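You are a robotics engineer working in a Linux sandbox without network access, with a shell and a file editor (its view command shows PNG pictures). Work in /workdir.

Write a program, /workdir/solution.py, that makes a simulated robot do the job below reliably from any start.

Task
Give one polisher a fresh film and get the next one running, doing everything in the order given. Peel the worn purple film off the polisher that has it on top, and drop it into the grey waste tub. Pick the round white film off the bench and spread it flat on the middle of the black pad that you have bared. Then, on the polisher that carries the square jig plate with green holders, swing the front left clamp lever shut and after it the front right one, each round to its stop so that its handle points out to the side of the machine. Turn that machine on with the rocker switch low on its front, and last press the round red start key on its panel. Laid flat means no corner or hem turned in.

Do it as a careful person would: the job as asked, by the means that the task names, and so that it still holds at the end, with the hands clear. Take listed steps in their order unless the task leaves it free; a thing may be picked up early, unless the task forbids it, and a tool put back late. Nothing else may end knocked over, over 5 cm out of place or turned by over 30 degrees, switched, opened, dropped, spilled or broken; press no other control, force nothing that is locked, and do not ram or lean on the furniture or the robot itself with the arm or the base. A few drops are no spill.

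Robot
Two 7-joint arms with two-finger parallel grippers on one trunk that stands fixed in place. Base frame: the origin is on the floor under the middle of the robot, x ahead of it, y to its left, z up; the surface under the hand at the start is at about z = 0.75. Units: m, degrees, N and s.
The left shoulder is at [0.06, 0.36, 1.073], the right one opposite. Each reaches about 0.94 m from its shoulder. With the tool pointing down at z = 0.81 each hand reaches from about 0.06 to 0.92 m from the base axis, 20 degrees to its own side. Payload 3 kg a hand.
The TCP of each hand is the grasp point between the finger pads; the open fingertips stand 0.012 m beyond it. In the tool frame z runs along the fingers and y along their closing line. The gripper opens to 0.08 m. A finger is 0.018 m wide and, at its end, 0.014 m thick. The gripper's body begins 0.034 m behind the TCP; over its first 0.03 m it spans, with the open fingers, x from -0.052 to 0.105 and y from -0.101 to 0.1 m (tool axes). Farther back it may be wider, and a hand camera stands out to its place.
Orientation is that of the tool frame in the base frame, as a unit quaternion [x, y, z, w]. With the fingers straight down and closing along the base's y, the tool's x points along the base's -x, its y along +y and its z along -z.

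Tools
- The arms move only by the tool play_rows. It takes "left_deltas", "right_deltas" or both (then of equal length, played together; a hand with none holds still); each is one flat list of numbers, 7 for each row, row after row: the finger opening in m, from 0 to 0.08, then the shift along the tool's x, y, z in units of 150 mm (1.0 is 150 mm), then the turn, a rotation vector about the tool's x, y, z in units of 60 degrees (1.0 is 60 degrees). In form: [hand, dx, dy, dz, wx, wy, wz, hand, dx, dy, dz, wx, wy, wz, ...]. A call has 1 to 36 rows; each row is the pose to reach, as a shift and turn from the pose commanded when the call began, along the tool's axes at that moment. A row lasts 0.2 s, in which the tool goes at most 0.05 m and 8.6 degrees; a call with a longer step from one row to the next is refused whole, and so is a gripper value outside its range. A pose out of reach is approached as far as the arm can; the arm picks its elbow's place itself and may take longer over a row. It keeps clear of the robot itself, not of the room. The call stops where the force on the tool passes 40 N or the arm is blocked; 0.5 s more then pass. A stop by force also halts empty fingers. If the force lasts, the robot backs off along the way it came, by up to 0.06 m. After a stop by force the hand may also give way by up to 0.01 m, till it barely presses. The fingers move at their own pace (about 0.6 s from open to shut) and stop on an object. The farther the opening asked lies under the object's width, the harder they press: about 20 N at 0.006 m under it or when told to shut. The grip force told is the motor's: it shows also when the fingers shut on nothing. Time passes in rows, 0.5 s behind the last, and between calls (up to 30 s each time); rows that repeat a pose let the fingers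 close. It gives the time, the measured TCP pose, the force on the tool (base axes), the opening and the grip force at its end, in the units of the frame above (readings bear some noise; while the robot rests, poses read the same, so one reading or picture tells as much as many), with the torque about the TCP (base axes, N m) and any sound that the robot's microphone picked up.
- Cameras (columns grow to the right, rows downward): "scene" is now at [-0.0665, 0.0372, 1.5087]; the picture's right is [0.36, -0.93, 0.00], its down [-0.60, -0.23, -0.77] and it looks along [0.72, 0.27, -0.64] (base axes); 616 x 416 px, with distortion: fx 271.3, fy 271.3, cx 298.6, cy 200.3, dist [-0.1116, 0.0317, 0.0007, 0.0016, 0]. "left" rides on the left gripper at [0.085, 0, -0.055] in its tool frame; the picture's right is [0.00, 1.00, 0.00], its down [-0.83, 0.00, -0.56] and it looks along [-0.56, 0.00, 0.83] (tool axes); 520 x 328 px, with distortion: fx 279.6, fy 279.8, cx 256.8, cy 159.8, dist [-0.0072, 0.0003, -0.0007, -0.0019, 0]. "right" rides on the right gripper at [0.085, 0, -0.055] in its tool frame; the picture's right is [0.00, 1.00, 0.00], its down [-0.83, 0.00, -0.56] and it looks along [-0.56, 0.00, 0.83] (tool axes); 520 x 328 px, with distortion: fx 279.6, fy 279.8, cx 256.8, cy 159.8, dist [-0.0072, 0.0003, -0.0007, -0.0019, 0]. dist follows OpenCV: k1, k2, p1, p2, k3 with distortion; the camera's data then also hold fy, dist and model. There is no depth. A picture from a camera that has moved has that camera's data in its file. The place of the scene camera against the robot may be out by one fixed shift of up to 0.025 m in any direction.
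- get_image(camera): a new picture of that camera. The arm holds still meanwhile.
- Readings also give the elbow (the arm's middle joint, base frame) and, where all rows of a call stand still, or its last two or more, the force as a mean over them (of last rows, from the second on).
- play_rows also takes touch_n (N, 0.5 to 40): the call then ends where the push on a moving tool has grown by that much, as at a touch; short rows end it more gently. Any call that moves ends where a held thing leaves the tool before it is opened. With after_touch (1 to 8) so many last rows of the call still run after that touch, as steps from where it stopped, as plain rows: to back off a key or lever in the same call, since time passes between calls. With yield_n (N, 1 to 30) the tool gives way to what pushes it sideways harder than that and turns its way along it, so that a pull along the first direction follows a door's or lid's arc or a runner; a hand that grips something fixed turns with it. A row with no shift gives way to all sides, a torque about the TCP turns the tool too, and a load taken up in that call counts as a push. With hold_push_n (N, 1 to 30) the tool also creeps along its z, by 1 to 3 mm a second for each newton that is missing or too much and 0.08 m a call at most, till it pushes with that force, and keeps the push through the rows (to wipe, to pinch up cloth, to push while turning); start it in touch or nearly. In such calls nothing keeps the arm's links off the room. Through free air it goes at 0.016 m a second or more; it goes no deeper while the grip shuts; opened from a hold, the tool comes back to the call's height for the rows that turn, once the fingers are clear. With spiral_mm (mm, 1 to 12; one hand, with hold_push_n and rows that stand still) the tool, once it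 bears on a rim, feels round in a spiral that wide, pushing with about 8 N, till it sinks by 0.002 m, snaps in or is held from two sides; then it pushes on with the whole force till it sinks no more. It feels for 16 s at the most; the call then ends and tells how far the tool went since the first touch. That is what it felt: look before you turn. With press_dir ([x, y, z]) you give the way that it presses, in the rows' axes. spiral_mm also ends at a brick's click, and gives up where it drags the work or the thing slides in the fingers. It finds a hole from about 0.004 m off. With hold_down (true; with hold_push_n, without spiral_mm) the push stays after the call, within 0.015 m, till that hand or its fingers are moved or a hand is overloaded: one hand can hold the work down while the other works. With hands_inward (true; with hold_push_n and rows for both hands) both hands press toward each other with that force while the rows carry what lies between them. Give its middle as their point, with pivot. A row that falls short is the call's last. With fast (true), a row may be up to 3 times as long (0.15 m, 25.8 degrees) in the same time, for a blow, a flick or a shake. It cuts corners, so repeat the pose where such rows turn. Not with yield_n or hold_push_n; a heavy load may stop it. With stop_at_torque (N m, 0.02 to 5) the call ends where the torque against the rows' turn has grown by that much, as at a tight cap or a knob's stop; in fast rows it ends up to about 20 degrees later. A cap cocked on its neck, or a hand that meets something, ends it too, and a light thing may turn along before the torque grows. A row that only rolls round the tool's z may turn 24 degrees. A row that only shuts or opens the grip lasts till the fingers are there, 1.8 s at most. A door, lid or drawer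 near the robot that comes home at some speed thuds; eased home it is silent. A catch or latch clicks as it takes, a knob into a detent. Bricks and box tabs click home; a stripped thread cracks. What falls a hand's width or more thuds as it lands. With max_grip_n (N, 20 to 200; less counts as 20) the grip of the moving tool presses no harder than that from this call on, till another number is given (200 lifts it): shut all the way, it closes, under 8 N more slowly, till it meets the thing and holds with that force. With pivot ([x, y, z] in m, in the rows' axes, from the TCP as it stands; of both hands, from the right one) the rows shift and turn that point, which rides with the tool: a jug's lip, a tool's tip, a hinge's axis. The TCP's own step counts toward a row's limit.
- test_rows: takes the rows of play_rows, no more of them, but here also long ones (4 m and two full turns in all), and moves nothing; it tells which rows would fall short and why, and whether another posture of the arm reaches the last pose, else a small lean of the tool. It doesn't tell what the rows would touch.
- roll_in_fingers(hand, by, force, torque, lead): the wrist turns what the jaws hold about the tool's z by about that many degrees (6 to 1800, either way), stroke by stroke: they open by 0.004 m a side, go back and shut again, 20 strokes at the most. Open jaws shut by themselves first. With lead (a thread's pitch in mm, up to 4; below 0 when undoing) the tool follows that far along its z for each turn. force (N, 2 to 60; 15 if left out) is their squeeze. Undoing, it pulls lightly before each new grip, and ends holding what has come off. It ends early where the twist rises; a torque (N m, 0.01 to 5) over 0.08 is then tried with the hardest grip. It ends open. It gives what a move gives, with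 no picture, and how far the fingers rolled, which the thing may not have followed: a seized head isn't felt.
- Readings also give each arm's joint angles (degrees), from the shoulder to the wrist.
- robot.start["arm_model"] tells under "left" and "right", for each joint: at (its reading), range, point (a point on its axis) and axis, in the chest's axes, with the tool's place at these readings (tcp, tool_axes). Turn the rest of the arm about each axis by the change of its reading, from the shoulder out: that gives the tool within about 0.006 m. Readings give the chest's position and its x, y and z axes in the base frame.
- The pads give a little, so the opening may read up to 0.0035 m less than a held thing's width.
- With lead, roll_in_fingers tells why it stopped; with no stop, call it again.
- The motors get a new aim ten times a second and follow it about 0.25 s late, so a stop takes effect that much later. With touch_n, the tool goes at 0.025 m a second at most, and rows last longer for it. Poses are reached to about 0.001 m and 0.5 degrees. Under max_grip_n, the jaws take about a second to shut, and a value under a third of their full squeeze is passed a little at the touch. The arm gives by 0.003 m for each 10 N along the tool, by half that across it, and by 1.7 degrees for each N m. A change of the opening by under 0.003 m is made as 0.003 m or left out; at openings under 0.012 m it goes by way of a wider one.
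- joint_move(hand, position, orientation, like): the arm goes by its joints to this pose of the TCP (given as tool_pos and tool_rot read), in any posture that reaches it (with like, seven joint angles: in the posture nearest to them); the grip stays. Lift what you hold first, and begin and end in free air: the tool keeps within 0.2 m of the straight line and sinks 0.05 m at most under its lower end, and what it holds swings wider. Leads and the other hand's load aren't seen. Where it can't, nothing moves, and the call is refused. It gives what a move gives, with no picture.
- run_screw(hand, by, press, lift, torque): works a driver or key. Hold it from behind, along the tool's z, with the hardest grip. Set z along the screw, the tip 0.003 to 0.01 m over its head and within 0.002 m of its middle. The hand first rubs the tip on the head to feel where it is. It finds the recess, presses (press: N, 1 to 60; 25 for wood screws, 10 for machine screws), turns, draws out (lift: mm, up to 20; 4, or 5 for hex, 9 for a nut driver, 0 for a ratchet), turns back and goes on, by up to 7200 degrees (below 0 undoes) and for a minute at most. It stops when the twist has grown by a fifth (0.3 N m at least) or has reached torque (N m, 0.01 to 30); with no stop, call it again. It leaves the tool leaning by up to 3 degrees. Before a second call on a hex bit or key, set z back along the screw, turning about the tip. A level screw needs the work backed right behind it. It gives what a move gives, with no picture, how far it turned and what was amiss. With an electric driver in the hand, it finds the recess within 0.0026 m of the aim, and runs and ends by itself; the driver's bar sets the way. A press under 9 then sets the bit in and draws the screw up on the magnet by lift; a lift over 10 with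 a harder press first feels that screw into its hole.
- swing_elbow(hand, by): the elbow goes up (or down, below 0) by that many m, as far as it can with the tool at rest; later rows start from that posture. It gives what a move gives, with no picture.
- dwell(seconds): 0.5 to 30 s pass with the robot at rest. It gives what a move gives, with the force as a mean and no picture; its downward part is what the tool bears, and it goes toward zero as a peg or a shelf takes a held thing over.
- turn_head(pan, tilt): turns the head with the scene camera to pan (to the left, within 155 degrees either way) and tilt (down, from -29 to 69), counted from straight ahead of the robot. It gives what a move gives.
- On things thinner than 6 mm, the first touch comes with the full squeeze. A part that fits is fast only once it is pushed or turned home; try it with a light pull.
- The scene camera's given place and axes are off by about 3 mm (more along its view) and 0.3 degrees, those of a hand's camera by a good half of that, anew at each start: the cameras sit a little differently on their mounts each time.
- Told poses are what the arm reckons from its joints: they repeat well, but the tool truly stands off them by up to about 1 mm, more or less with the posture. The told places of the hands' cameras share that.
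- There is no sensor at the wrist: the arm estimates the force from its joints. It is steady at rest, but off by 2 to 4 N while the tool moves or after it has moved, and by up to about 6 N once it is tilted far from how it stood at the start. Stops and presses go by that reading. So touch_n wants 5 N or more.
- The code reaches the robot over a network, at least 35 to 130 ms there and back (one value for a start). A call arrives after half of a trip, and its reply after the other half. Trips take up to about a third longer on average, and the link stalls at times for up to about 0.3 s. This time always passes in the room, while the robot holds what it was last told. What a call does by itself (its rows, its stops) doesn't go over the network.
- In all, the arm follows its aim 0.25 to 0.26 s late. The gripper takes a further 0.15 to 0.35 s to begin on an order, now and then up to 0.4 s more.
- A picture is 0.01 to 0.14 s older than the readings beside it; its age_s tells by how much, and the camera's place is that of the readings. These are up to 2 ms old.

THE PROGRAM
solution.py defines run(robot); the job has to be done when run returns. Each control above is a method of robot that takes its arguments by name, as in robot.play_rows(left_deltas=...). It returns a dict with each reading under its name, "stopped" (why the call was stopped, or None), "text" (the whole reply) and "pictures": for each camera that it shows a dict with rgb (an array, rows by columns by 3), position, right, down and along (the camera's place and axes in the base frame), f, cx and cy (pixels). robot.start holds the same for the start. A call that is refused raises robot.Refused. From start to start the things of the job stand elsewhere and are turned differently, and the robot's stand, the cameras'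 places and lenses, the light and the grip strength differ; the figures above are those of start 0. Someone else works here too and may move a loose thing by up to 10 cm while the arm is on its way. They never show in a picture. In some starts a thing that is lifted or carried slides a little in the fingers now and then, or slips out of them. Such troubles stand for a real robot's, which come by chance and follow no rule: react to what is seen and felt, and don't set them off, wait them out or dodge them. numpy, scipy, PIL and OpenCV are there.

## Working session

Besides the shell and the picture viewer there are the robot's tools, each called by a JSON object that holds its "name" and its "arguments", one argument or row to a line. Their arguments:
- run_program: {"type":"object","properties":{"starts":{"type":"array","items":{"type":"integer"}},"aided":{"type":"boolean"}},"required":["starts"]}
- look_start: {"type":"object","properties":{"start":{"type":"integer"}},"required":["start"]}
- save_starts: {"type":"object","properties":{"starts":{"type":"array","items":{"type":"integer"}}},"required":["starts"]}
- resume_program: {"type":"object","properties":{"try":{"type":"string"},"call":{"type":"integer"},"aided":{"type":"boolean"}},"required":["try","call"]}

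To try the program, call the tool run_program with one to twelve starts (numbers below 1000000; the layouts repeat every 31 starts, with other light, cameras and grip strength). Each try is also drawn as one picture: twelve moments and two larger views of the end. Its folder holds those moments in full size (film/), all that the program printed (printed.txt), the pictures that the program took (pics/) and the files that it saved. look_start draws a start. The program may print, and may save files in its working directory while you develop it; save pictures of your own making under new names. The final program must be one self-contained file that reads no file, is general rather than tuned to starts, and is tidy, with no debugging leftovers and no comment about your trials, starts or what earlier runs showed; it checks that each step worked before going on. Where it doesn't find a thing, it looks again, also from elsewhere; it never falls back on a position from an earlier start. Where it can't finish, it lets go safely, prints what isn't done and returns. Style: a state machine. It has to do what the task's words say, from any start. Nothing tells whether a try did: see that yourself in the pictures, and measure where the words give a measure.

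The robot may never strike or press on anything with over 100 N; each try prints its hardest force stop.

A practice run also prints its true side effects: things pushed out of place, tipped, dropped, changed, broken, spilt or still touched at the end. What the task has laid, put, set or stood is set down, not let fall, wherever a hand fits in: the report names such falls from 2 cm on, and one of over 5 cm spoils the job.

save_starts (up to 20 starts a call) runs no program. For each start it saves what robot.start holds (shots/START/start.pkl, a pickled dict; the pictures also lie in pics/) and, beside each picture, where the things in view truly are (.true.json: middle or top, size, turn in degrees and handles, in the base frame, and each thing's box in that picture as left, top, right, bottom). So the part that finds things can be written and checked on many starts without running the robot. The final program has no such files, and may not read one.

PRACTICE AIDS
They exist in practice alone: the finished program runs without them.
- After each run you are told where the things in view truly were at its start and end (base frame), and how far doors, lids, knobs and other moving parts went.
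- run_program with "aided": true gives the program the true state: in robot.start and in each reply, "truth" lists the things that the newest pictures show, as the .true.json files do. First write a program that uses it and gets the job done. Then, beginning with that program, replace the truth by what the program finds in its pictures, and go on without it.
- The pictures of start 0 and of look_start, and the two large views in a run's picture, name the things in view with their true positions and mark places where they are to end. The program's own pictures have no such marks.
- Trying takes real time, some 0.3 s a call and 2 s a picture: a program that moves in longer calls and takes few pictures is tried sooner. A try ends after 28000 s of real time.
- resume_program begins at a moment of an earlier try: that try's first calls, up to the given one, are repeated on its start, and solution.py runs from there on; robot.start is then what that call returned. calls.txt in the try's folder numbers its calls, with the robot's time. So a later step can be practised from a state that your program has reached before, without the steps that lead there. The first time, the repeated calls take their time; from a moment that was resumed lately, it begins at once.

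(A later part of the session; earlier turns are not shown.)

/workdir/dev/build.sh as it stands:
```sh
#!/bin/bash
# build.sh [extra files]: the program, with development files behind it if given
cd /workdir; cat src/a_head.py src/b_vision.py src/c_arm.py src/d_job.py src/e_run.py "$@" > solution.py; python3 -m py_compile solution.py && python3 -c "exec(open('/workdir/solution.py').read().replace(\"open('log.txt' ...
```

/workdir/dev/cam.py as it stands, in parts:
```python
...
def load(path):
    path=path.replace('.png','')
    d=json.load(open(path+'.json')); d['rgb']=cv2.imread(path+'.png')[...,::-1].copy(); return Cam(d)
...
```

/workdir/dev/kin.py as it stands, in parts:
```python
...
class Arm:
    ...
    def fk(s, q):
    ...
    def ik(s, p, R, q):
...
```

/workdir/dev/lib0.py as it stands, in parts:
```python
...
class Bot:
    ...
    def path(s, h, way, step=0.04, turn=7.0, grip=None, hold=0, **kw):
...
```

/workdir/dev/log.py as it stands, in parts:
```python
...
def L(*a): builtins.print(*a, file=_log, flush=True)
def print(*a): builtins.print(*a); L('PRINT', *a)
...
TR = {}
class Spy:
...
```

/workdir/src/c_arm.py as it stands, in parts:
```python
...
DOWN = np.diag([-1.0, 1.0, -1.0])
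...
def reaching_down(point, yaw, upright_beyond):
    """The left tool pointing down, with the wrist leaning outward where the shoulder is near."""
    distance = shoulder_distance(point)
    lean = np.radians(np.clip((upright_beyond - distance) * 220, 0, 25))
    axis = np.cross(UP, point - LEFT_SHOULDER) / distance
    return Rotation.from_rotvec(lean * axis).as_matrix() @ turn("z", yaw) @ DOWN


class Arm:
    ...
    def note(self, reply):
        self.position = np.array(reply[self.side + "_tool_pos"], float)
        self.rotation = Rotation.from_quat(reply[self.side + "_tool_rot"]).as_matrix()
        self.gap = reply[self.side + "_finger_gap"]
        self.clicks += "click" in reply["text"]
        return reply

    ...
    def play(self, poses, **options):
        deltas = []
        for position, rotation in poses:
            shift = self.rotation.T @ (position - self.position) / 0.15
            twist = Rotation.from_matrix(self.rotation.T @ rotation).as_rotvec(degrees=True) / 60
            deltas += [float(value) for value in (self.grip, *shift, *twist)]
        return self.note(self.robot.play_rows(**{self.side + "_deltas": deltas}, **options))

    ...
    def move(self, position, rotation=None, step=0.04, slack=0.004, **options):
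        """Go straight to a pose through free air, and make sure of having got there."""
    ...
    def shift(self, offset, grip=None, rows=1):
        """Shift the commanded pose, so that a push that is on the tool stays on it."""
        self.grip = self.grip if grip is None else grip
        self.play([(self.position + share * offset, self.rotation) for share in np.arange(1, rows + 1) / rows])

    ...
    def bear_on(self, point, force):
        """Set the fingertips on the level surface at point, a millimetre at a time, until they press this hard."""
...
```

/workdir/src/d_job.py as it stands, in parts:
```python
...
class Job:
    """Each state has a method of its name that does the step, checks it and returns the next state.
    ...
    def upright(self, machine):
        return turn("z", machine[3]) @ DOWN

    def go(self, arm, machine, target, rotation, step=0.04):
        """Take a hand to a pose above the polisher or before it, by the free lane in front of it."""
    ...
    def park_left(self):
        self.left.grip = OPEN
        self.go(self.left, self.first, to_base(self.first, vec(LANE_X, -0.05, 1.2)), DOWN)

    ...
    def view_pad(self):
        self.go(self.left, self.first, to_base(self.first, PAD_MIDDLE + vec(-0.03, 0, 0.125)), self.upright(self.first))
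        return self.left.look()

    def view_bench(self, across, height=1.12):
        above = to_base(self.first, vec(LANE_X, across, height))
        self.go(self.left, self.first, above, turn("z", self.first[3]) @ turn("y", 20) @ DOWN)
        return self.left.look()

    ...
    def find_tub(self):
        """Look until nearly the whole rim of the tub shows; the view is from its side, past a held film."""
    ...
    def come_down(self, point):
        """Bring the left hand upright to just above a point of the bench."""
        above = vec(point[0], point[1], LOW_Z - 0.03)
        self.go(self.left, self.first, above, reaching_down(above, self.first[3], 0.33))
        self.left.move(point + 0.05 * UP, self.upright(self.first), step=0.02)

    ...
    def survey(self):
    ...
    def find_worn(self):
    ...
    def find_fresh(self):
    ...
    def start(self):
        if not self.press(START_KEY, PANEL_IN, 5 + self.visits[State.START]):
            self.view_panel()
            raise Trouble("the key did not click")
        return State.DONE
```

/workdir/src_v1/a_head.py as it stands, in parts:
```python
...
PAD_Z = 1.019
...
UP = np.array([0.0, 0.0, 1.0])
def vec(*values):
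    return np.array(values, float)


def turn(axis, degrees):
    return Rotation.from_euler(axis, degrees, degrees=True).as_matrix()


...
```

```bash
cd /workdir && cat > dev/x4.py <<'E'
def run(robot):
    spy = Spy(robot); spy.verbose = False; job = Job(spy); job.survey(); job.find_worn(); a = job.left
    def film():
        return np.array(max((t for t in TR['now'] if t['name'] == 'polishing film'), key=lambda t: t['centre'][2])['centre'])
    c = film(); R = job.upright(job.first)
    a.move(c + 0.05 * UP)
    def touch(rest, step, start=0.0172, after=0):
        a.move(c + 0.04 * UP, R); a.move(c + start * UP, R, step=0.01)
        if rest: a.note(spy.dwell(seconds=rest))
        zs = list(np.arange(start - step, 0.0102, -step)) + [0.0102] * 3
        r = a.play([(c + z * UP, R) for z in zs])
        s = '%5.1f/%.0f%s' % ((a.position[2] - PAD_Z) * 1e3, r['left_ft_force'][2], '!' if r['stopped'] else ' ')
        if after:
            for n in range(3):
                r = a.note(spy.dwell(seconds=after)); s += ' >%.1f' % ((a.position[2] - PAD_Z) * 1e3)
        r = a.play([(a.position + z * UP, R) for z in (0.004, 0.008)])
        return s + ('!!' if r['stopped'] else '')
    for rest in (0, 2, 6):
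        L('X rest', rest, 'steps 0.3 0.6 1 2 3.5:', ' '.join(touch(rest, step) for step in (0.0003, 0.0006, 0.001, 0.002, 0.0035)), film() - c)
    L('X hold', touch(0, 0.002, after=2), film() - c)
    L('X near', touch(4, 0.0006, 0.0142), touch(4, 0.002, 0.0142), film() - c)
    for n in range(2):
        a.move(c + 0.05 * UP); a.bear_on(c, 6); L('X bear_on %.1f' % ((a.position[2] - PAD_Z) * 1e3)); a.shift(0.01 * UP, rows=2)
E
dev/build.sh dev/log.py dev/x4.py
```

```text
built
```

{"name": "run_program", "arguments": {
  "starts": [6],
  "aided": true
}}

```text
start 6: the program ran to its end; ended at 216 s after 121 calls; force stops 3, the hardest at 40 N; side effects: film purple is still touched; picture: runs/022_start6/film.png
truly, at the start (base frame, m): polishing film middle [0.762, 0.419, 1.019], its own corners [[0.717, 0.464, 1.019], [0.717, 0.374, 1.019], [0.807, 0.374, 1.019], [0.807, 0.464, 1.019]], 100% lying open; waste water tub middle [0.462, -0.021, 0.8], turned -72.0 degrees; polishing film middle [0.49, 0.4, 0.75], its own corners [[0.445, 0.445, 0.75], [0.445, 0.355, 0.75], [0.535, 0.355, 0.75], [0.535, 0.445, 0.75]], 100% lying open; first polisher pad seat top [0.762, 0.419, 1.019], turned -90.0 degrees; front left clamp lever middle [0.658, 0.014, 1.043], turned to 115.0 degrees (shut 0.0, open 115.0); front right clamp lever middle [0.652, -0.162, 1.043], turned to 115.0 degrees (shut 0.0, open 115.0); mains switch middle [0.589, -0.152, 0.785], turned to -12.0 degrees (shut -12.0, open 12.0); start key middle [0.609, -0.125, 0.87], slid to -0.0 (shut 0.0, open 0.001); front right clamp lever middle [0.647, 0.324, 1.043], turned to 112.0 degrees (shut 0.0, open 115.0); front left clamp lever middle [0.651, 0.501, 1.043], turned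 to 115.0 degrees (shut 0.0, open 115.0); rubber polishing pad middle [0.762, 0.419, 1.016], turned -90.0 degrees; platen middle [0.762, 0.419, 1.008], turned to -0.0 degrees (shut 0.0, open 360.0); back right clamp lever middle [0.863, 0.326, 1.043], turned to 115.0 degrees (shut 0.0, open 115.0); back left clamp lever middle [0.86, 0.503, 1.043], turned to 115.0 degrees (shut 0.0, open 115.0); green-holder polishing jig middle [0.761, -0.072, 1.029], turned -91.0 degrees; start key middle [0.604, 0.362, 0.87], slid to -0.0 (shut 0.0, open 0.001)
truly, at the end (base frame, m): polishing film middle [0.764, 0.418, 1.019], its own corners [[0.72, 0.463, 1.019], [0.719, 0.373, 1.019], [0.809, 0.373, 1.019], [0.809, 0.463, 1.019]], 100% lying open; waste water tub middle [0.462, -0.021, 0.8], turned -72.0 degrees; polishing film middle [0.49, 0.4, 0.75], its own corners [[0.445, 0.445, 0.75], [0.445, 0.355, 0.75], [0.535, 0.355, 0.75], [0.535, 0.445, 0.75]], 100% lying open; first polisher pad seat top [0.762, 0.419, 1.019], turned -90.0 degrees; front left clamp lever middle [0.658, 0.014, 1.043], turned to 115.0 degrees (shut 0.0, open 115.0); front right clamp lever middle [0.652, -0.162, 1.043], turned to 115.0 degrees (shut 0.0, open 115.0); mains switch middle [0.589, -0.152, 0.785], turned to -12.0 degrees (shut -12.0, open 12.0); start key middle [0.609, -0.125, 0.87], slid to -0.0 (shut 0.0, open 0.001); rubber polishing pad middle [0.762, 0.419, 1.016], turned -90.0 degrees; platen middle [0.762, 0.419, 1.008], turned to 0.0 degrees (shut 0.0, open 360.0); back left clamp lever middle [0.86, 0.503, 1.043], turned to 115.0 degrees (shut 0.0, open 115.0); front left clamp lever middle [0.651, 0.501, 1.043], turned to 115.0 degrees (shut 0.0, open 115.0); back right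 clamp lever middle [0.863, 0.326, 1.043], turned to 115.0 degrees (shut 0.0, open 115.0); front right clamp lever middle [0.647, 0.324, 1.043], turned to 112.0 degrees (shut 0.0, open 115.0); first fibre polisher middle [0.73, 0.416, 0.912], turned -90.0 degrees; start key middle [0.604, 0.362, 0.87], slid to -0.0 (shut 0.0, open 0.001)
truly, parts that move: front left clamp lever turns from 0 (shut) to 115 (open) degrees: 115 at the start, 115 to 115 on the way, 115 at the end; front right clamp lever turns from 0 (shut) to 115 (open) degrees: 115 at the start, 115 to 115 on the way, 115 at the end; mains switch turns from -12 (shut) to 12 (open) degrees: -12 at the start, -12 to -12 on the way, -12 at the end; start key slides from 0 (shut) to 1 (open) mm: -0 at the start, -0 to -0 on the way, -0 at the end; front right clamp lever turns from 0 (shut) to 115 (open) degrees: 112 at the start, 112 to 112 on the way, 112 at the end; front left clamp lever turns from 0 (shut) to 115 (open) degrees: 115 at the start, 115 to 115 on the way, 115 at the end; platen turns from 0 (shut) to 360 (open) degrees: -0 at the start, -0 to -0 on the way, 0 at the end; back right clamp lever turns from 0 (shut) to 115 (open) degrees: 115 at the start, 115 to 115 on the way, 115 at the end
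```

```bash
cd /workdir && grep "^X" runs/022_start6/log.txt
```

```text
X rest 0 steps 0.3 0.6 1 2 3.5:  12.2/4   13.2/6   13.3/6   13.1/6   13.3/6  [0. 0. 0.]
X rest 2 steps 0.3 0.6 1 2 3.5:  12.1/5 !!  13.1/5   12.3/4   13.2/6   13.2/6  [0. 0. 0.]
X rest 6 steps 0.3 0.6 1 2 3.5:  13.4/6   13.2/5   13.2/5   13.2/5   13.1/6  [0.002 0.    0.   ]
X hold  13.2/6  >13.2 >13.2 >13.2 [0.002 0.    0.   ]
X near  13.2/5   13.1/5  [ 0.002 -0.001  0.   ]
X bear_on 12.0
X bear_on 12.2
```

```bash
cd /workdir && cat > dev/x5.py <<'E'
def run(robot):
    spy = Spy(robot); spy.verbose = False; job = Job(spy); job.survey(); job.find_tub(); job.find_fresh(); a = job.left
    job.come_down(job.film); c = job.film
    def touch(lean, depth, yaw=0, roll=0):
        R = turn('z', yaw) @ turn('y', lean) @ turn('x', roll) @ DOWN
        h = 0.0012 + 0.012 * np.cos(np.radians(lean)) + 0.009 * abs(np.sin(np.radians(lean)))
        try:
            a.move(c + 0.035 * UP, R, step=0.01); a.move(c + (h + 0.01) * UP, R, step=0.01)
        except Trouble as e: return 'unreachable'
        free = spy.last['left_ft_force'][2]
        r = a.play([(c + (h + z) * UP, R) for z in (0.007, 0.004, 0.001, -depth, -depth)])
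        s = 'z%.1f %.0f%s' % ((a.position[2] - 0.75 - h) * 1e3, r['left_ft_force'][2] - free, '!' if r['stopped'] else '')
        for n in range(3):
            r = a.play([(a.position, a.rotation)] * 3)
            s += ' STOP' if r['stopped'] else ' %.1f/%.0f' % (r['left_mean force'][2] - free, r['left_ft_force'][2] - free)
        s += ' z%.1f' % ((a.position[2] - 0.75 - h) * 1e3)
        a.shift(0.01 * UP, rows=2)
        return s
    for lean, yaw in ((0, 0), (3, 0), (8, 0), (15, 0), (-5, 0)):
        L('X lean', lean, 'yaw', yaw, ' | '.join(touch(lean, d, yaw) for d in (0.001, 0.002, 0.003)), [int(q) for q in spy.last['left_joint angles']])
    job.view_bench(0, 1.0)
E
dev/build.sh dev/log.py dev/x5.py
```

```text
built
```

{"name": "run_program", "arguments": {
  "starts": [22,5]
}}

```text
start 22: the program ran to its end; ended at 149 s after 120 calls; force stops 6, the hardest at 40 N; side effects: none; picture: runs/023_start22/film.png
truly, at the start (base frame, m): polishing film middle [0.562, 0.469, 1.019], its own corners [[0.517, 0.514, 1.019], [0.517, 0.424, 1.019], [0.607, 0.424, 1.019], [0.607, 0.514, 1.019]], 100% lying open; waste water tub middle [0.265, 0.184, 0.8], turned -104.0 degrees; polishing film middle [0.29, 0.45, 0.75], its own corners [[0.245, 0.495, 0.75], [0.245, 0.405, 0.75], [0.335, 0.405, 0.75], [0.335, 0.495, 0.75]], 100% lying open; first polisher pad seat top [0.562, 0.469, 1.019], turned -90.0 degrees; front left clamp lever middle [0.458, 0.064, 1.043], turned to 115.0 degrees (shut 0.0, open 115.0); front right clamp lever middle [0.452, -0.112, 1.043], turned to 115.0 degrees (shut 0.0, open 115.0); mains switch middle [0.389, -0.102, 0.785], turned to -12.0 degrees (shut -12.0, open 12.0); start key middle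 [0.409, -0.075, 0.87], slid to -0.0 (shut 0.0, open 0.001); front right clamp lever middle [0.447, 0.374, 1.043], turned to 112.0 degrees (shut 0.0, open 115.0); front left clamp lever middle [0.451, 0.551, 1.043], turned to 115.0 degrees (shut 0.0, open 115.0); rubber polishing pad middle [0.562, 0.469, 1.016], turned -90.0 degrees; platen middle [0.562, 0.469, 1.008], turned to -0.0 degrees (shut 0.0, open 360.0); back right clamp lever middle [0.663, 0.376, 1.043], turned to 115.0 degrees (shut 0.0, open 115.0); back left clamp lever middle [0.66, 0.553, 1.043], turned to 115.0 degrees (shut 0.0, open 115.0); green-holder polishing jig middle [0.561, -0.022, 1.029], turned -91.0 degrees; back right clamp lever middle [0.651, -0.131, 1.043], turned to 0.0 degrees (shut 0.0, open 115.0)
truly, at the end (base frame, m): waste water tub middle [0.265, 0.184, 0.8], turned -104.0 degrees; polishing film middle [0.293, 0.479, 0.75], its own corners [[0.248, 0.523, 0.75], [0.25, 0.433, 0.75], [0.339, 0.435, 0.75], [0.337, 0.525, 0.75]], 100% lying open; front left clamp lever middle [0.458, 0.064, 1.043], turned to 115.0 degrees (shut 0.0, open 115.0); front right clamp lever middle [0.452, -0.112, 1.043], turned to 115.0 degrees (shut 0.0, open 115.0); mains switch middle [0.389, -0.102, 0.785], turned to -12.0 degrees (shut -12.0, open 12.0); start key middle [0.409, -0.075, 0.87], slid to -0.0 (shut 0.0, open 0.001); down key middle [0.404, 0.479, 0.87], slid to -0.0 (shut 0.0, open 0.001); jog key middle [0.404, 0.456, 0.87], slid to -0.0 (shut 0.0, open 0.001); up key middle [0.404, 0.501, 0.87], slid to -0.0 (shut 0.0, open 0.001); clear key middle [0.404, 0.434, 0.87], slid to -0.0 (shut 0.0, open 0.001); mode key middle [0.404, 0.524, 0.87], slid to -0.0 (shut 0.0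, open 0.001); start key middle [0.404, 0.412, 0.87], slid to -0.0 (shut 0.0, open 0.001); mains switch middle [0.384, 0.384, 0.785], turned to 12.0 degrees (shut -12.0, open 12.0); first fibre polisher middle [0.53, 0.466, 0.912], turned -90.0 degrees; front left clamp lever middle [0.617, -0.715, 1.043], turned to 115.0 degrees (shut 0.0, open 115.0); masking tape roll middle [0.444, 0.273, 0.76], turned -60.0 degrees
truly, parts that move: front left clamp lever turns from 0 (shut) to 115 (open) degrees: 115 at the start, 115 to 115 on the way, 115 at the end; front right clamp lever turns from 0 (shut) to 115 (open) degrees: 115 at the start, 115 to 115 on the way, 115 at the end; mains switch turns from -12 (shut) to 12 (open) degrees: -12 at the start, -12 to -12 on the way, -12 at the end; start key slides from 0 (shut) to 1 (open) mm: -0 at the start, -0 to -0 on the way, -0 at the end; front right clamp lever turns from 0 (shut) to 115 (open) degrees: 112 at the start, 112 to 112 on the way, 112 at the end; front left clamp lever turns from 0 (shut) to 115 (open) degrees: 115 at the start, 115 to 115 on the way, 115 at the end; platen turns from 0 (shut) to 360 (open) degrees: -0 at the start, -0 to -0 on the way, -0 at the end; back right clamp lever turns from 0 (shut) to 115 (open) degrees: 115 at the start, 115 to 115 on the way, 115 at the end

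start 5: the program ran to its end; ended at 157 s after 120 calls; force stops 11, the hardest at 40 N; side effects: none; picture: runs/023_start5/film.png
truly, at the start (base frame, m): polishing film middle [0.662, 0.419, 1.019], its own corners [[0.617, 0.464, 1.019], [0.617, 0.374, 1.019], [0.707, 0.374, 1.019], [0.707, 0.464, 1.019]], 100% lying open; waste water tub middle [0.359, 0.064, 0.8], turned 3.0 degrees; polishing film middle [0.39, 0.4, 0.75], its own corners [[0.345, 0.445, 0.75], [0.345, 0.355, 0.75], [0.435, 0.355, 0.75], [0.435, 0.445, 0.75]], 100% lying open; first polisher pad seat top [0.662, 0.419, 1.019], turned -90.0 degrees; front left clamp lever middle [0.558, 0.014, 1.043], turned to 115.0 degrees (shut 0.0, open 115.0); front right clamp lever middle [0.552, -0.162, 1.043], turned to 115.0 degrees (shut 0.0, open 115.0); mains switch middle [0.489, -0.152, 0.785], turned to -12.0 degrees (shut -12.0, open 12.0); start key middle [0.509, -0.125, 0.87], slid to -0.0 (shut 0.0, open 0.001); green-holder polishing jig middle [0.661, -0.073, 1.029], turned -91.0 degrees; back right clamp lever middle [0.751, -0.181, 1.043], turned to 0.0 degrees (shut 0.0, open 115.0); front right clamp lever middle [0.547, 0.324, 1.043], turned to 112.0 degrees (shut 0.0, open 115.0); back left clamp lever middle [0.758, 0.034, 1.043], turned to 0.0 degrees (shut 0.0, open 115.0); front left clamp lever middle [0.551, 0.501, 1.043], turned to 115.0 degrees (shut 0.0, open 115.0); rubber polishing pad middle [0.662, 0.419, 1.016], turned -90.0 degrees; back right clamp lever middle [0.763, 0.325, 1.043], turned to 115.0 degrees (shut 0.0, open 115.0); platen middle [0.662, 0.419, 1.008], turned to -0.0 degrees (shut 0.0, open 360.0)
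truly, at the end (base frame, m): polishing film middle [0.662, 0.419, 1.019], its own corners [[0.617, 0.464, 1.019], [0.617, 0.374, 1.019], [0.707, 0.374, 1.019], [0.707, 0.464, 1.019]], 100% lying open; waste water tub middle [0.359, 0.064, 0.8], turned 3.0 degrees; polishing film middle [0.382, 0.394, 0.75], its own corners [[0.335, 0.436, 0.75], [0.341, 0.347, 0.75], [0.43, 0.353, 0.75], [0.424, 0.442, 0.75]], 100% lying open; first polisher pad seat top [0.662, 0.419, 1.019], turned -90.0 degrees; front left clamp lever middle [0.558, 0.014, 1.043], turned to 115.0 degrees (shut 0.0, open 115.0); front right clamp lever middle [0.552, -0.162, 1.043], turned to 115.0 degrees (shut 0.0, open 115.0); mains switch middle [0.489, -0.152, 0.785], turned to -12.0 degrees (shut -12.0, open 12.0); start key middle [0.509, -0.125, 0.87], slid to -0.0 (shut 0.0, open 0.001); jog key middle [0.504, 0.406, 0.87], slid to -0.0 (shut 0.0, open 0.001); down key middle [0.504, 0.429, 0.87], slid to -0.0 (shut 0.0, open 0.001); clear key middle [0.504, 0.384, 0.87], slid to -0.0 (shut 0.0, open 0.001); up key middle [0.504, 0.451, 0.87], slid to -0.0 (shut 0.0, open 0.001); front right clamp lever middle [0.547, 0.324, 1.043], turned to 112.0 degrees (shut 0.0, open 115.0); start key middle [0.504, 0.361, 0.87], slid to -0.0 (shut 0.0, open 0.001); mode key middle [0.504, 0.473, 0.87], slid to -0.0 (shut 0.0, open 0.001); platen middle [0.662, 0.419, 1.008], turned to -0.0 degrees (shut 0.0, open 360.0)
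truly, parts that move: front left clamp lever turns from 0 (shut) to 115 (open) degrees: 115 at the start, 115 to 115 on the way, 115 at the end; front right clamp lever turns from 0 (shut) to 115 (open) degrees: 115 at the start, 115 to 115 on the way, 115 at the end; mains switch turns from -12 (shut) to 12 (open) degrees: -12 at the start, -12 to -12 on the way, -12 at the end; start key slides from 0 (shut) to 1 (open) mm: -0 at the start, -0 to -0 on the way, -0 at the end; back right clamp lever turns from 0 (shut) to 115 (open) degrees: 0 at the start, 0 to 0 on the way, 0 at the end; front right clamp lever turns from 0 (shut) to 115 (open) degrees: 112 at the start, 112 to 112 on the way, 112 at the end; back left clamp lever turns from 0 (shut) to 115 (open) degrees: 0 at the start, 0 to 115 on the way, 115 at the end; front left clamp lever turns from 0 (shut) to 115 (open) degrees: 115 at the start, 115 to 115 on the way, 115 at the end
```

```bash
cd /workdir && grep -h "^X" runs/023_start{22,5}/log.txt
```

```text
X lean 0 yaw 0 z0.7 -1! 0.7/-2 1.1/8 1.1/-0 z0.8 | z0.1 21 8.0/14 STOP 1.0/0 z1.6 | z0.4 -0! 0.2/0 0.1/0 0.1/0 z0.4 [-108, -31, 116, 168, 97, 28, -86]
X lean 3 yaw 0 z-0.2 10 1.0/-1 1.8/9 1.4/-1 z0.2 | z0.0 9 STOP 4.4/14 3.5/4 z-0.2 | z-0.3 20 9.1/-2 9.7/12 9.6/13 z-0.2 [-110, -30, 118, 167, 90, 27, -80]
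X lean 8 yaw 0 z0.4 1 STOP 0.8/-1 -1.1/-1 z0.2 | z-0.3 4 4.7/5 4.7/5 4.7/5 z-0.3 | z-0.4 11 11.0/11 11.0/11 11.0/11 z-0.4 [-112, -30, 117, 167, 77, 28, -70]
X lean 15 yaw 0 z-0.3 5 3.7/3 3.9/5 4.1/3 z-0.2 | z-0.5 4 4.2/4 4.2/4 4.2/4 z-0.5 | z-0.4 1! -0.4/-0 -0.5/-1 -0.6/-0 z-0.3 [-111, -30, 115, 166, 62, 31, -58]
X lean -5 yaw 0 z-0.1 1 0.8/1 0.7/1 0.7/1 z-0.1 | z-0.5 7 5.5/6 5.5/6 5.5/6 z-0.5 | z-0.4 10 10.4/10 10.4/10 10.4/10 z-0.4 [-118, -25, 123, 167, 108, 20, -100]
X lean 0 yaw 0 z-0.0 31 STOP 3.3/2 2.7/3 z1.2 | z0.2 -1! -0.5/-1 -0.7/-1 -0.8/-1 z0.1 | z-0.1 2! 0.6/1 0.5/1 0.5/1 z-0.0 [-3, 13, 0, 165, 7, 1, -11]
X lean 3 yaw 0 z-0.3 3 4.0/6 4.3/4 4.2/4 z-0.3 | z-0.2 22 8.8/0 STOP 4.4/4 z-0.2 | z-0.2 27 STOP -0.1/0 -0.6/-1 z-0.1 [0, 12, -3, 164, 6, 6, -11]
X lean 8 yaw 0 z-0.2 11 STOP 1.8/0 0.0/0 z0.9 | z-0.3 42 STOP 1.0/0 0.4/0 z-0.1 | z1.2 0! 1.7/1 1.1/1 1.1/1 z-0.0 [1, 12, -7, 161, 3, 13, -8]
X lean 15 yaw 0 z0.2 -1 0.8/1 0.7/1 0.6/1 z0.1 | z-0.2 33 8.1/37 8.1/1 8.7/1 z0.1 | z-0.0 -1! 0.5/-0 -0.3/-0 -0.3/-0 z0.1 [3, 13, -8, 157, 1, 24, -6]
X lean -5 yaw 0 z-0.1 5 5.9/20 6.2/23 6.2/21 z-0.2 | z0.5 1 STOP -1.1/-1 -1.5/-2 z0.1 | z1.5 2! 4.8/1 4.2/0 4.6/1 z0.6 [-11, 14, 6, 167, 10, -7, -14]
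```

```bash
cd /workdir && cat > dev/t24.py <<'E'
import sys; sys.path.insert(0,'dev')
import numpy as np, pickle
from kin import Arm as K, Rot
exec(open('src/a_head.py').read()); DOWN=np.diag([-1.,1,-1])
np.set_printoptions(precision=2,suppress=True,linewidth=200)
st=pickle.load(open('shots/12/start.pkl','rb')); A=K(st,'left')
def meff(q):
    p,R,J,P=A.fk(q); ax=J[3:].T
    bodies=[(1,P[1]*.8+P[3]*.2,0.65),(2,P[1]*.25+P[3]*.75,3.2),(3,P[3]*.8+P[4]*.2,3.6),(4,P[3]*.3+P[4]*.7,1.2),(5,P[5]*.3+P[6]*.7,1.7),(6,p-0.13*R[:,2],0.74),(6,p-0.08*R[:,2],1.0)]
    M=np.eye(7)*0.1
    for j,c,m in bodies:
        Jv=np.cross(ax,c-P).T.copy(); Jv[:,j+1:]=0; Jw=ax.T.copy(); Jw[:,j+1:]=0
        M+=m*Jv.T@Jv+m*0.004*Jw.T@Jw
    z=J[2]; return 1/(z@np.linalg.solve(M,z)), 1/(z**2/np.array([4500,4500,3500,3500,2000,2000,2000])).sum()/1e3
if __name__=='__main__':
  for n,q in dict(pad=[-2.6,30,-2.9,82,1.6,68,-5.7],s12=[-2.9,26.5,-1.4,138.5,2.4,14.9,-6.4],s13=[-14,19,-2,153,7,7,-23],s5=[-3,13,0,165,7,1,-11],s5l8=[1,12,-7,161,3,13,-8],s5l15=[3,13,-8,157,1,24,-6],s5m5=[-11,14,6,167,10,-7,-14],s22=[-108,-31,116,168,97,28,-86],s22l8=[-112,-30,117,167,77,28,-70],s22l15=[-111,-30,115,166,62,31,-58],s22m5=[-118,-25,123,167,108,20,-100]).items():
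    q=np.radians(q); print(n,'m %.1f k %.1f'%meff(q),'elbow',A.fk(q)[3][3])
  rng=np.random.default_rng(0)
  for tgt in [(0.29,0.45),(0.34,0.4),(0.39,0.4),(0.44,0.35)]:
    print(tgt); sols=[]
    for k in range(150):
        q=A.ik(np.array([*tgt,0.763]),DOWN,rng.uniform(A.lim[:,0],A.lim[:,1]))
        if q is not None and A.fk(q)[3][3][2]>0.95: sols.append(q)
    sols.sort(key=lambda q:A.fk(q)[3][3][1])
    for q in sols[::max(1,len(sols)//8)]: print('  ',np.degrees(q).round(0),'m %.1f k %.1f'%meff(q),'elbow',A.fk(q)[3][3])
E
python3 dev/t24.py
```

```text
pad m 4.5 k 5.6 elbow [0.29 0.37 1.31]
s12 m 6.9 k 13.2 elbow [0.27 0.37 1.32]
s13 m 7.6 k 18.0 elbow [0.23 0.41 1.35]
s5 m 8.7 k 25.2 elbow [0.21 0.37 1.36]
s5l8 m 9.9 k 26.0 elbow [0.21 0.37 1.37]
s5l15 m 10.9 k 28.8 elbow [0.21 0.36 1.36]
s5m5 m 7.7 k 24.3 elbow [0.22 0.38 1.36]
s22 m 12.4 k 106.5 elbow [0.19 0.2  1.33]
s22l8 m 14.5 k 116.8 elbow [0.2  0.21 1.33]
s22l15 m 16.8 k 128.8 elbow [0.2  0.21 1.33]
s22m5 m 12.7 k 118.2 elbow [0.2  0.24 1.34]
(0.29, 0.45)
   [ 97.  78. -65. 171. 113.  74. -75.] m 6.3 k 37.5 elbow [0.1  0.04 1.11]
   [ 75.  40. -63. 168. 102.  36. -87.] m 10.9 k 89.3 elbow [0.19 0.16 1.29]
   [-161.  -28.  126.  167.  -80.  -22.   47.] m 11.3 k 68.7 elbow [0.26 0.36 1.33]
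   [ -17.   17.   14.  162.  108.   -4. -111.] m 10.4 k 54.0 elbow [0.23 0.39 1.35]
   [ 127.  -22. -133.  169.   74.  -17.  -82.] m 11.7 k 62.9 elbow [0.21 0.46 1.34]
   [-94.  23.  46. 166. -99.  17.  50.] m 13.6 k 122.4 elbow [0.11 0.54 1.34]
   [-105.   29.   55.  167. -100.   24.   48.] m 13.1 k 120.0 elbow [0.08 0.56 1.33]
   [  41.  -78. -115.  171. -113.   74.   32.] m 6.3 k 37.6 elbow [-0.13  0.62  1.11]
   [-135.   69.   66.  170. -110.   65.   35.] m 7.0 k 44.8 elbow [-0.1   0.63  1.16]
(0.34, 0.4)
   [102.  78. -68. 165. 108.  73. -63.] m 6.0 k 34.0 elbow [0.07 0.04 1.11]
   [-70. -95. 115. 166. 115.  89. -58.] m 5.2 k 27.2 elbow [0.03 0.04 1.01]
   [-70. -96. 115. 166. 116.  90. -57.] m 5.2 k 26.7 elbow [0.02 0.04 1.  ]
   [ 94.  61. -68. 164. 103.  56. -68.] m 7.2 k 45.4 elbow [0.11 0.06 1.2 ]
   [-150.  -17.  161.  163.   84.    6.  -72.] m 10.8 k 54.9 elbow [0.22 0.3  1.35]
   [-11.  15.  16. 169.  49.  -5. -45.] m 10.3 k 39.3 elbow [0.22 0.37 1.36]
   [ 126.  -37. -123.  157.   92.  -30.  -95.] m 9.4 k 54.6 elbow [0.25 0.5  1.3 ]
   [  53.  -96. -115.  166. -116.   90.   41.] m 5.2 k 26.7 elbow [-0.06  0.65  1.  ]
   [  65.  -71. -112.  164. -106.   66.   49.] m 6.4 k 38.0 elbow [-0.    0.67  1.15]
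(0.39, 0.4)
   [ 98.  88. -70. 157. 107.  81. -61.] m 5.2 k 25.3 elbow [0.09 0.04 1.06]
   [-79. -96. 110. 158. 111.  88. -58.] m 5.0 k 23.6 elbow [0.08 0.04 1.01]
   [ 81.  50. -65. 156.  93.  44. -67.] m 7.8 k 43.8 elbow [0.18 0.11 1.25]
   [  33.   38.  -51.  144. -107.  -30.   98.] m 8.3 k 38.0 elbow [0.29 0.29 1.29]
   [-153.  -19.  161.  159.   63.    7.  -54.] m 9.7 k 35.9 elbow [0.23 0.31 1.35]
   [ -9.  16.  -0. 165. -11.  -0.   1.] m 9.2 k 27.6 elbow [0.22 0.39 1.35]
   [ -46.   38.   51.  144.  107.  -30. -112.] m 8.2 k 37.9 elbow [0.27 0.49 1.29]
   [  65.  -96. -110.  158. -111.   88.   44.] m 5.0 k 23.6 elbow [0.   0.67 1.01]
   [  73.  -76. -110.  157. -103.   69.   49.] m 5.8 k 28.7 elbow [0.04 0.68 1.12]
(0.44, 0.35)
   [ 98.  87. -73. 149. 104.  79. -52.] m 5.1 k 21.1 elbow [0.09 0.04 1.06]
   [101.  96. -73. 150. 108.  87. -50.] m 4.8 k 20.0 elbow [0.08 0.04 1.02]
   [-108.  -38.  126.  149.   79.   31.  -53.] m 8.5 k 38.5 elbow [0.2  0.16 1.29]
   [ 22.  20. -12. 155.  36.   7. -26.] m 8.5 k 23.2 elbow [0.24 0.31 1.34]
   [  11.   34.  -13.  125. -161.  -23. -198.] m 7.3 k 24.5 elbow [0.3  0.33 1.29]
   [ -4.  19.   3. 157. -11.   5.   9.] m 8.3 k 21.2 elbow [0.24 0.37 1.35]
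   [ 152.  -21. -161.  153.  -46.    9.   36.] m 8.7 k 25.4 elbow [0.24 0.42 1.34]
   [-73.  42.  58. 149. -82.  35.  57.] m 8.0 k 37.1 elbow [0.2  0.57 1.28]
   [ -93.   82.   72.  149. -101.   74.   56.] m 5.3 k 22.0 elbow [0.12 0.68 1.09]
```

```bash
cd /workdir && cat > dev/t25.py <<'E'
exec(open('dev/t24.py').read().split("if __name__")[0])
from scipy.spatial.transform import Slerp
def track(q,poses):
    worst=9
    for p,R in poses:
        a,B,_,_=A.fk(q); sl=Slerp([0,1],Rotation.from_matrix([B,R]))
        for t in np.linspace(0,1,15)[1:]:
            q=A.ik(a+t*(p-a),sl(t).as_matrix(),q)
            if q is None: return None
    return q
for home in [(0.4,0.45,1.22),(0.45,0.4,1.22)]:
  for q0 in ([-105,75,70,157,-103,69,49],[-110,90,70,157,-110,85,45],[-95,60,70,157,-97,55,52]):
    q=A.ik(vec(0.39,0.4,0.763),DOWN,np.radians(q0)); h=track(q,[(vec(0.42,0.4,0.93),DOWN),(vec(*home),DOWN)])
    print(home,np.degrees(q).round(0),A.fk(q)[3][3],'->',np.degrees(h).round(0),A.fk(h)[3][3])
    for s in ([-11,-21,-7,122,-3,79,-17],[1.4,-4.9,-0.7,93.8,0,91,0.7],[-5,-40,-5,140,0,80,-10]):
        s=A.ik(vec(*home),DOWN,np.radians(s)); P=np.array([A.fk(s+t*(h-s))[0] for t in np.linspace(0,1,11)])
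        print('     path',P.min(0),P.max(0))
E
python3 dev/t25.py
```

```text
(0.4, 0.45, 1.22) [-107.   75.   70.  157. -102.   68.   50.] [0.04 0.68 1.13] -> [-112.   70.  137.  127.  -43.  110.   33.] [0.01 0.64 1.24]
     path [0.4  0.35 0.96] [0.43 0.45 1.22]
     path [0.4  0.35 0.96] [0.43 0.45 1.22]
     path [0.4  0.35 0.96] [0.43 0.45 1.22]
(0.4, 0.45, 1.22) [-113.   91.   70.  158. -109.   84.   46.] [0.01 0.68 1.04] -> [-102.   78.  138.  126.  -48.  118.   40.] [0.05 0.66 1.2 ]
     path [0.4  0.32 0.96] [0.43 0.45 1.22]
     path [0.4  0.32 0.95] [0.43 0.45 1.22]
     path [0.4  0.32 0.95] [0.43 0.45 1.22]
(0.4, 0.45, 1.22) [-100.   60.   68.  156.  -97.   54.   52.] [0.08 0.66 1.21] -> [-121.   63.  138.  128.  -38.  104.   27.] [-0.02  0.61  1.27]
     path [0.4  0.37 0.96] [0.43 0.45 1.22]
     path [0.4  0.37 0.96] [0.43 0.45 1.22]
     path [0.4  0.37 0.96] [0.43 0.45 1.22]
(0.45, 0.4, 1.22) [-107.   75.   70.  157. -102.   68.   50.] [0.04 0.68 1.13] -> [-102.   64.  133.  122.  -43.  106.   38.] [0.07 0.63 1.26]
     path [0.45 0.31 0.97] [0.47 0.4  1.22]
     path [0.45 0.31 0.97] [0.47 0.4  1.22]
     path [0.45 0.31 0.97] [0.47 0.4  1.22]
(0.45, 0.4, 1.22) [-113.   91.   70.  158. -109.   84.   46.] [0.01 0.68 1.04] -> [-91.  74. 133. 121. -50. 115.  45.] [0.11 0.65 1.22]
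     path [0.44 0.28 0.97] [0.46 0.4  1.22]
     path [0.44 0.28 0.96] [0.46 0.4  1.22]
     path [0.44 0.28 0.96] [0.46 0.4  1.22]
(0.45, 0.4, 1.22) [-100.   60.   68.  156.  -97.   54.   52.] [0.08 0.66 1.21] -> [-111.   56.  134.  123.  -37.  100.   32.] [0.04 0.6  1.3 ]
     path [0.45 0.33 0.98] [0.47 0.4  1.22]
     path [0.45 0.33 0.98] [0.47 0.4  1.22]
     path [0.45 0.33 0.98] [0.47 0.4  1.22]
```

```bash
cd /workdir && cat > dev/x5.py <<'E'
def run(robot):
    spy = Spy(robot); spy.verbose = False; job = Job(spy); job.survey(); job.find_tub(); job.find_fresh(); a = job.left
    c = job.film
    def st(tag): L('X', tag, [int(q) for q in spy.last['left_joint angles']], spy.last['left_elbow'], spy.last['left_tool_pos'])
    st('view')
    above = vec(c[0], c[1], 0.95); job.go(a, job.first, above, reaching_down(above, 0, 0.36)); st('above')
    r = a.note(spy.swing_elbow(hand='left', by=-0.33)); st('swung'); L('X', {k: v for k, v in r.items() if k not in ('text', 'truth', 'pictures') and not k.startswith(('left', 'right', 'chest'))})
    job.come_down(c); st('down')
    def touch(lean, depth, yaw=0, roll=0):
        R = turn('z', yaw) @ turn('y', lean) @ turn('x', roll) @ DOWN
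        h = 0.0012 + 0.012 * np.cos(np.radians(lean)) + 0.009 * abs(np.sin(np.radians(lean)))
        try:
            a.move(c + (h + 0.01) * UP, R, step=0.01)
        except Trouble as e: return 'unreachable'
        free = spy.last['left_ft_force'][2]
        r = a.play([(c + (h + z) * UP, R) for z in (0.007, 0.004, 0.001, -depth, -depth)])
        s = 'z%.1f %.0f%s' % ((a.position[2] - 0.75 - h) * 1e3, r['left_ft_force'][2] - free, '!' if r['stopped'] else '')
        for n in range(2):
            r = a.play([(a.position, a.rotation)] * 3)
            s += ' STOP' if r['stopped'] else ' %.1f/%.0f' % (r['left_mean force'][2] - free, r['left_ft_force'][2] - free)
        a.shift(0.015 * UP, rows=2)
        return s
    for n in range(2):
        L('X', ' | '.join(touch(0, d) for d in (0.001, 0.002, 0.003))); st('touched')
    job.view_pad(); st('pad')
    job.park_left(); st('park')
    a.note(spy.swing_elbow(hand='left', by=0.4)); st('back')
E
dev/build.sh dev/log.py dev/x5.py
```

```text
built
```

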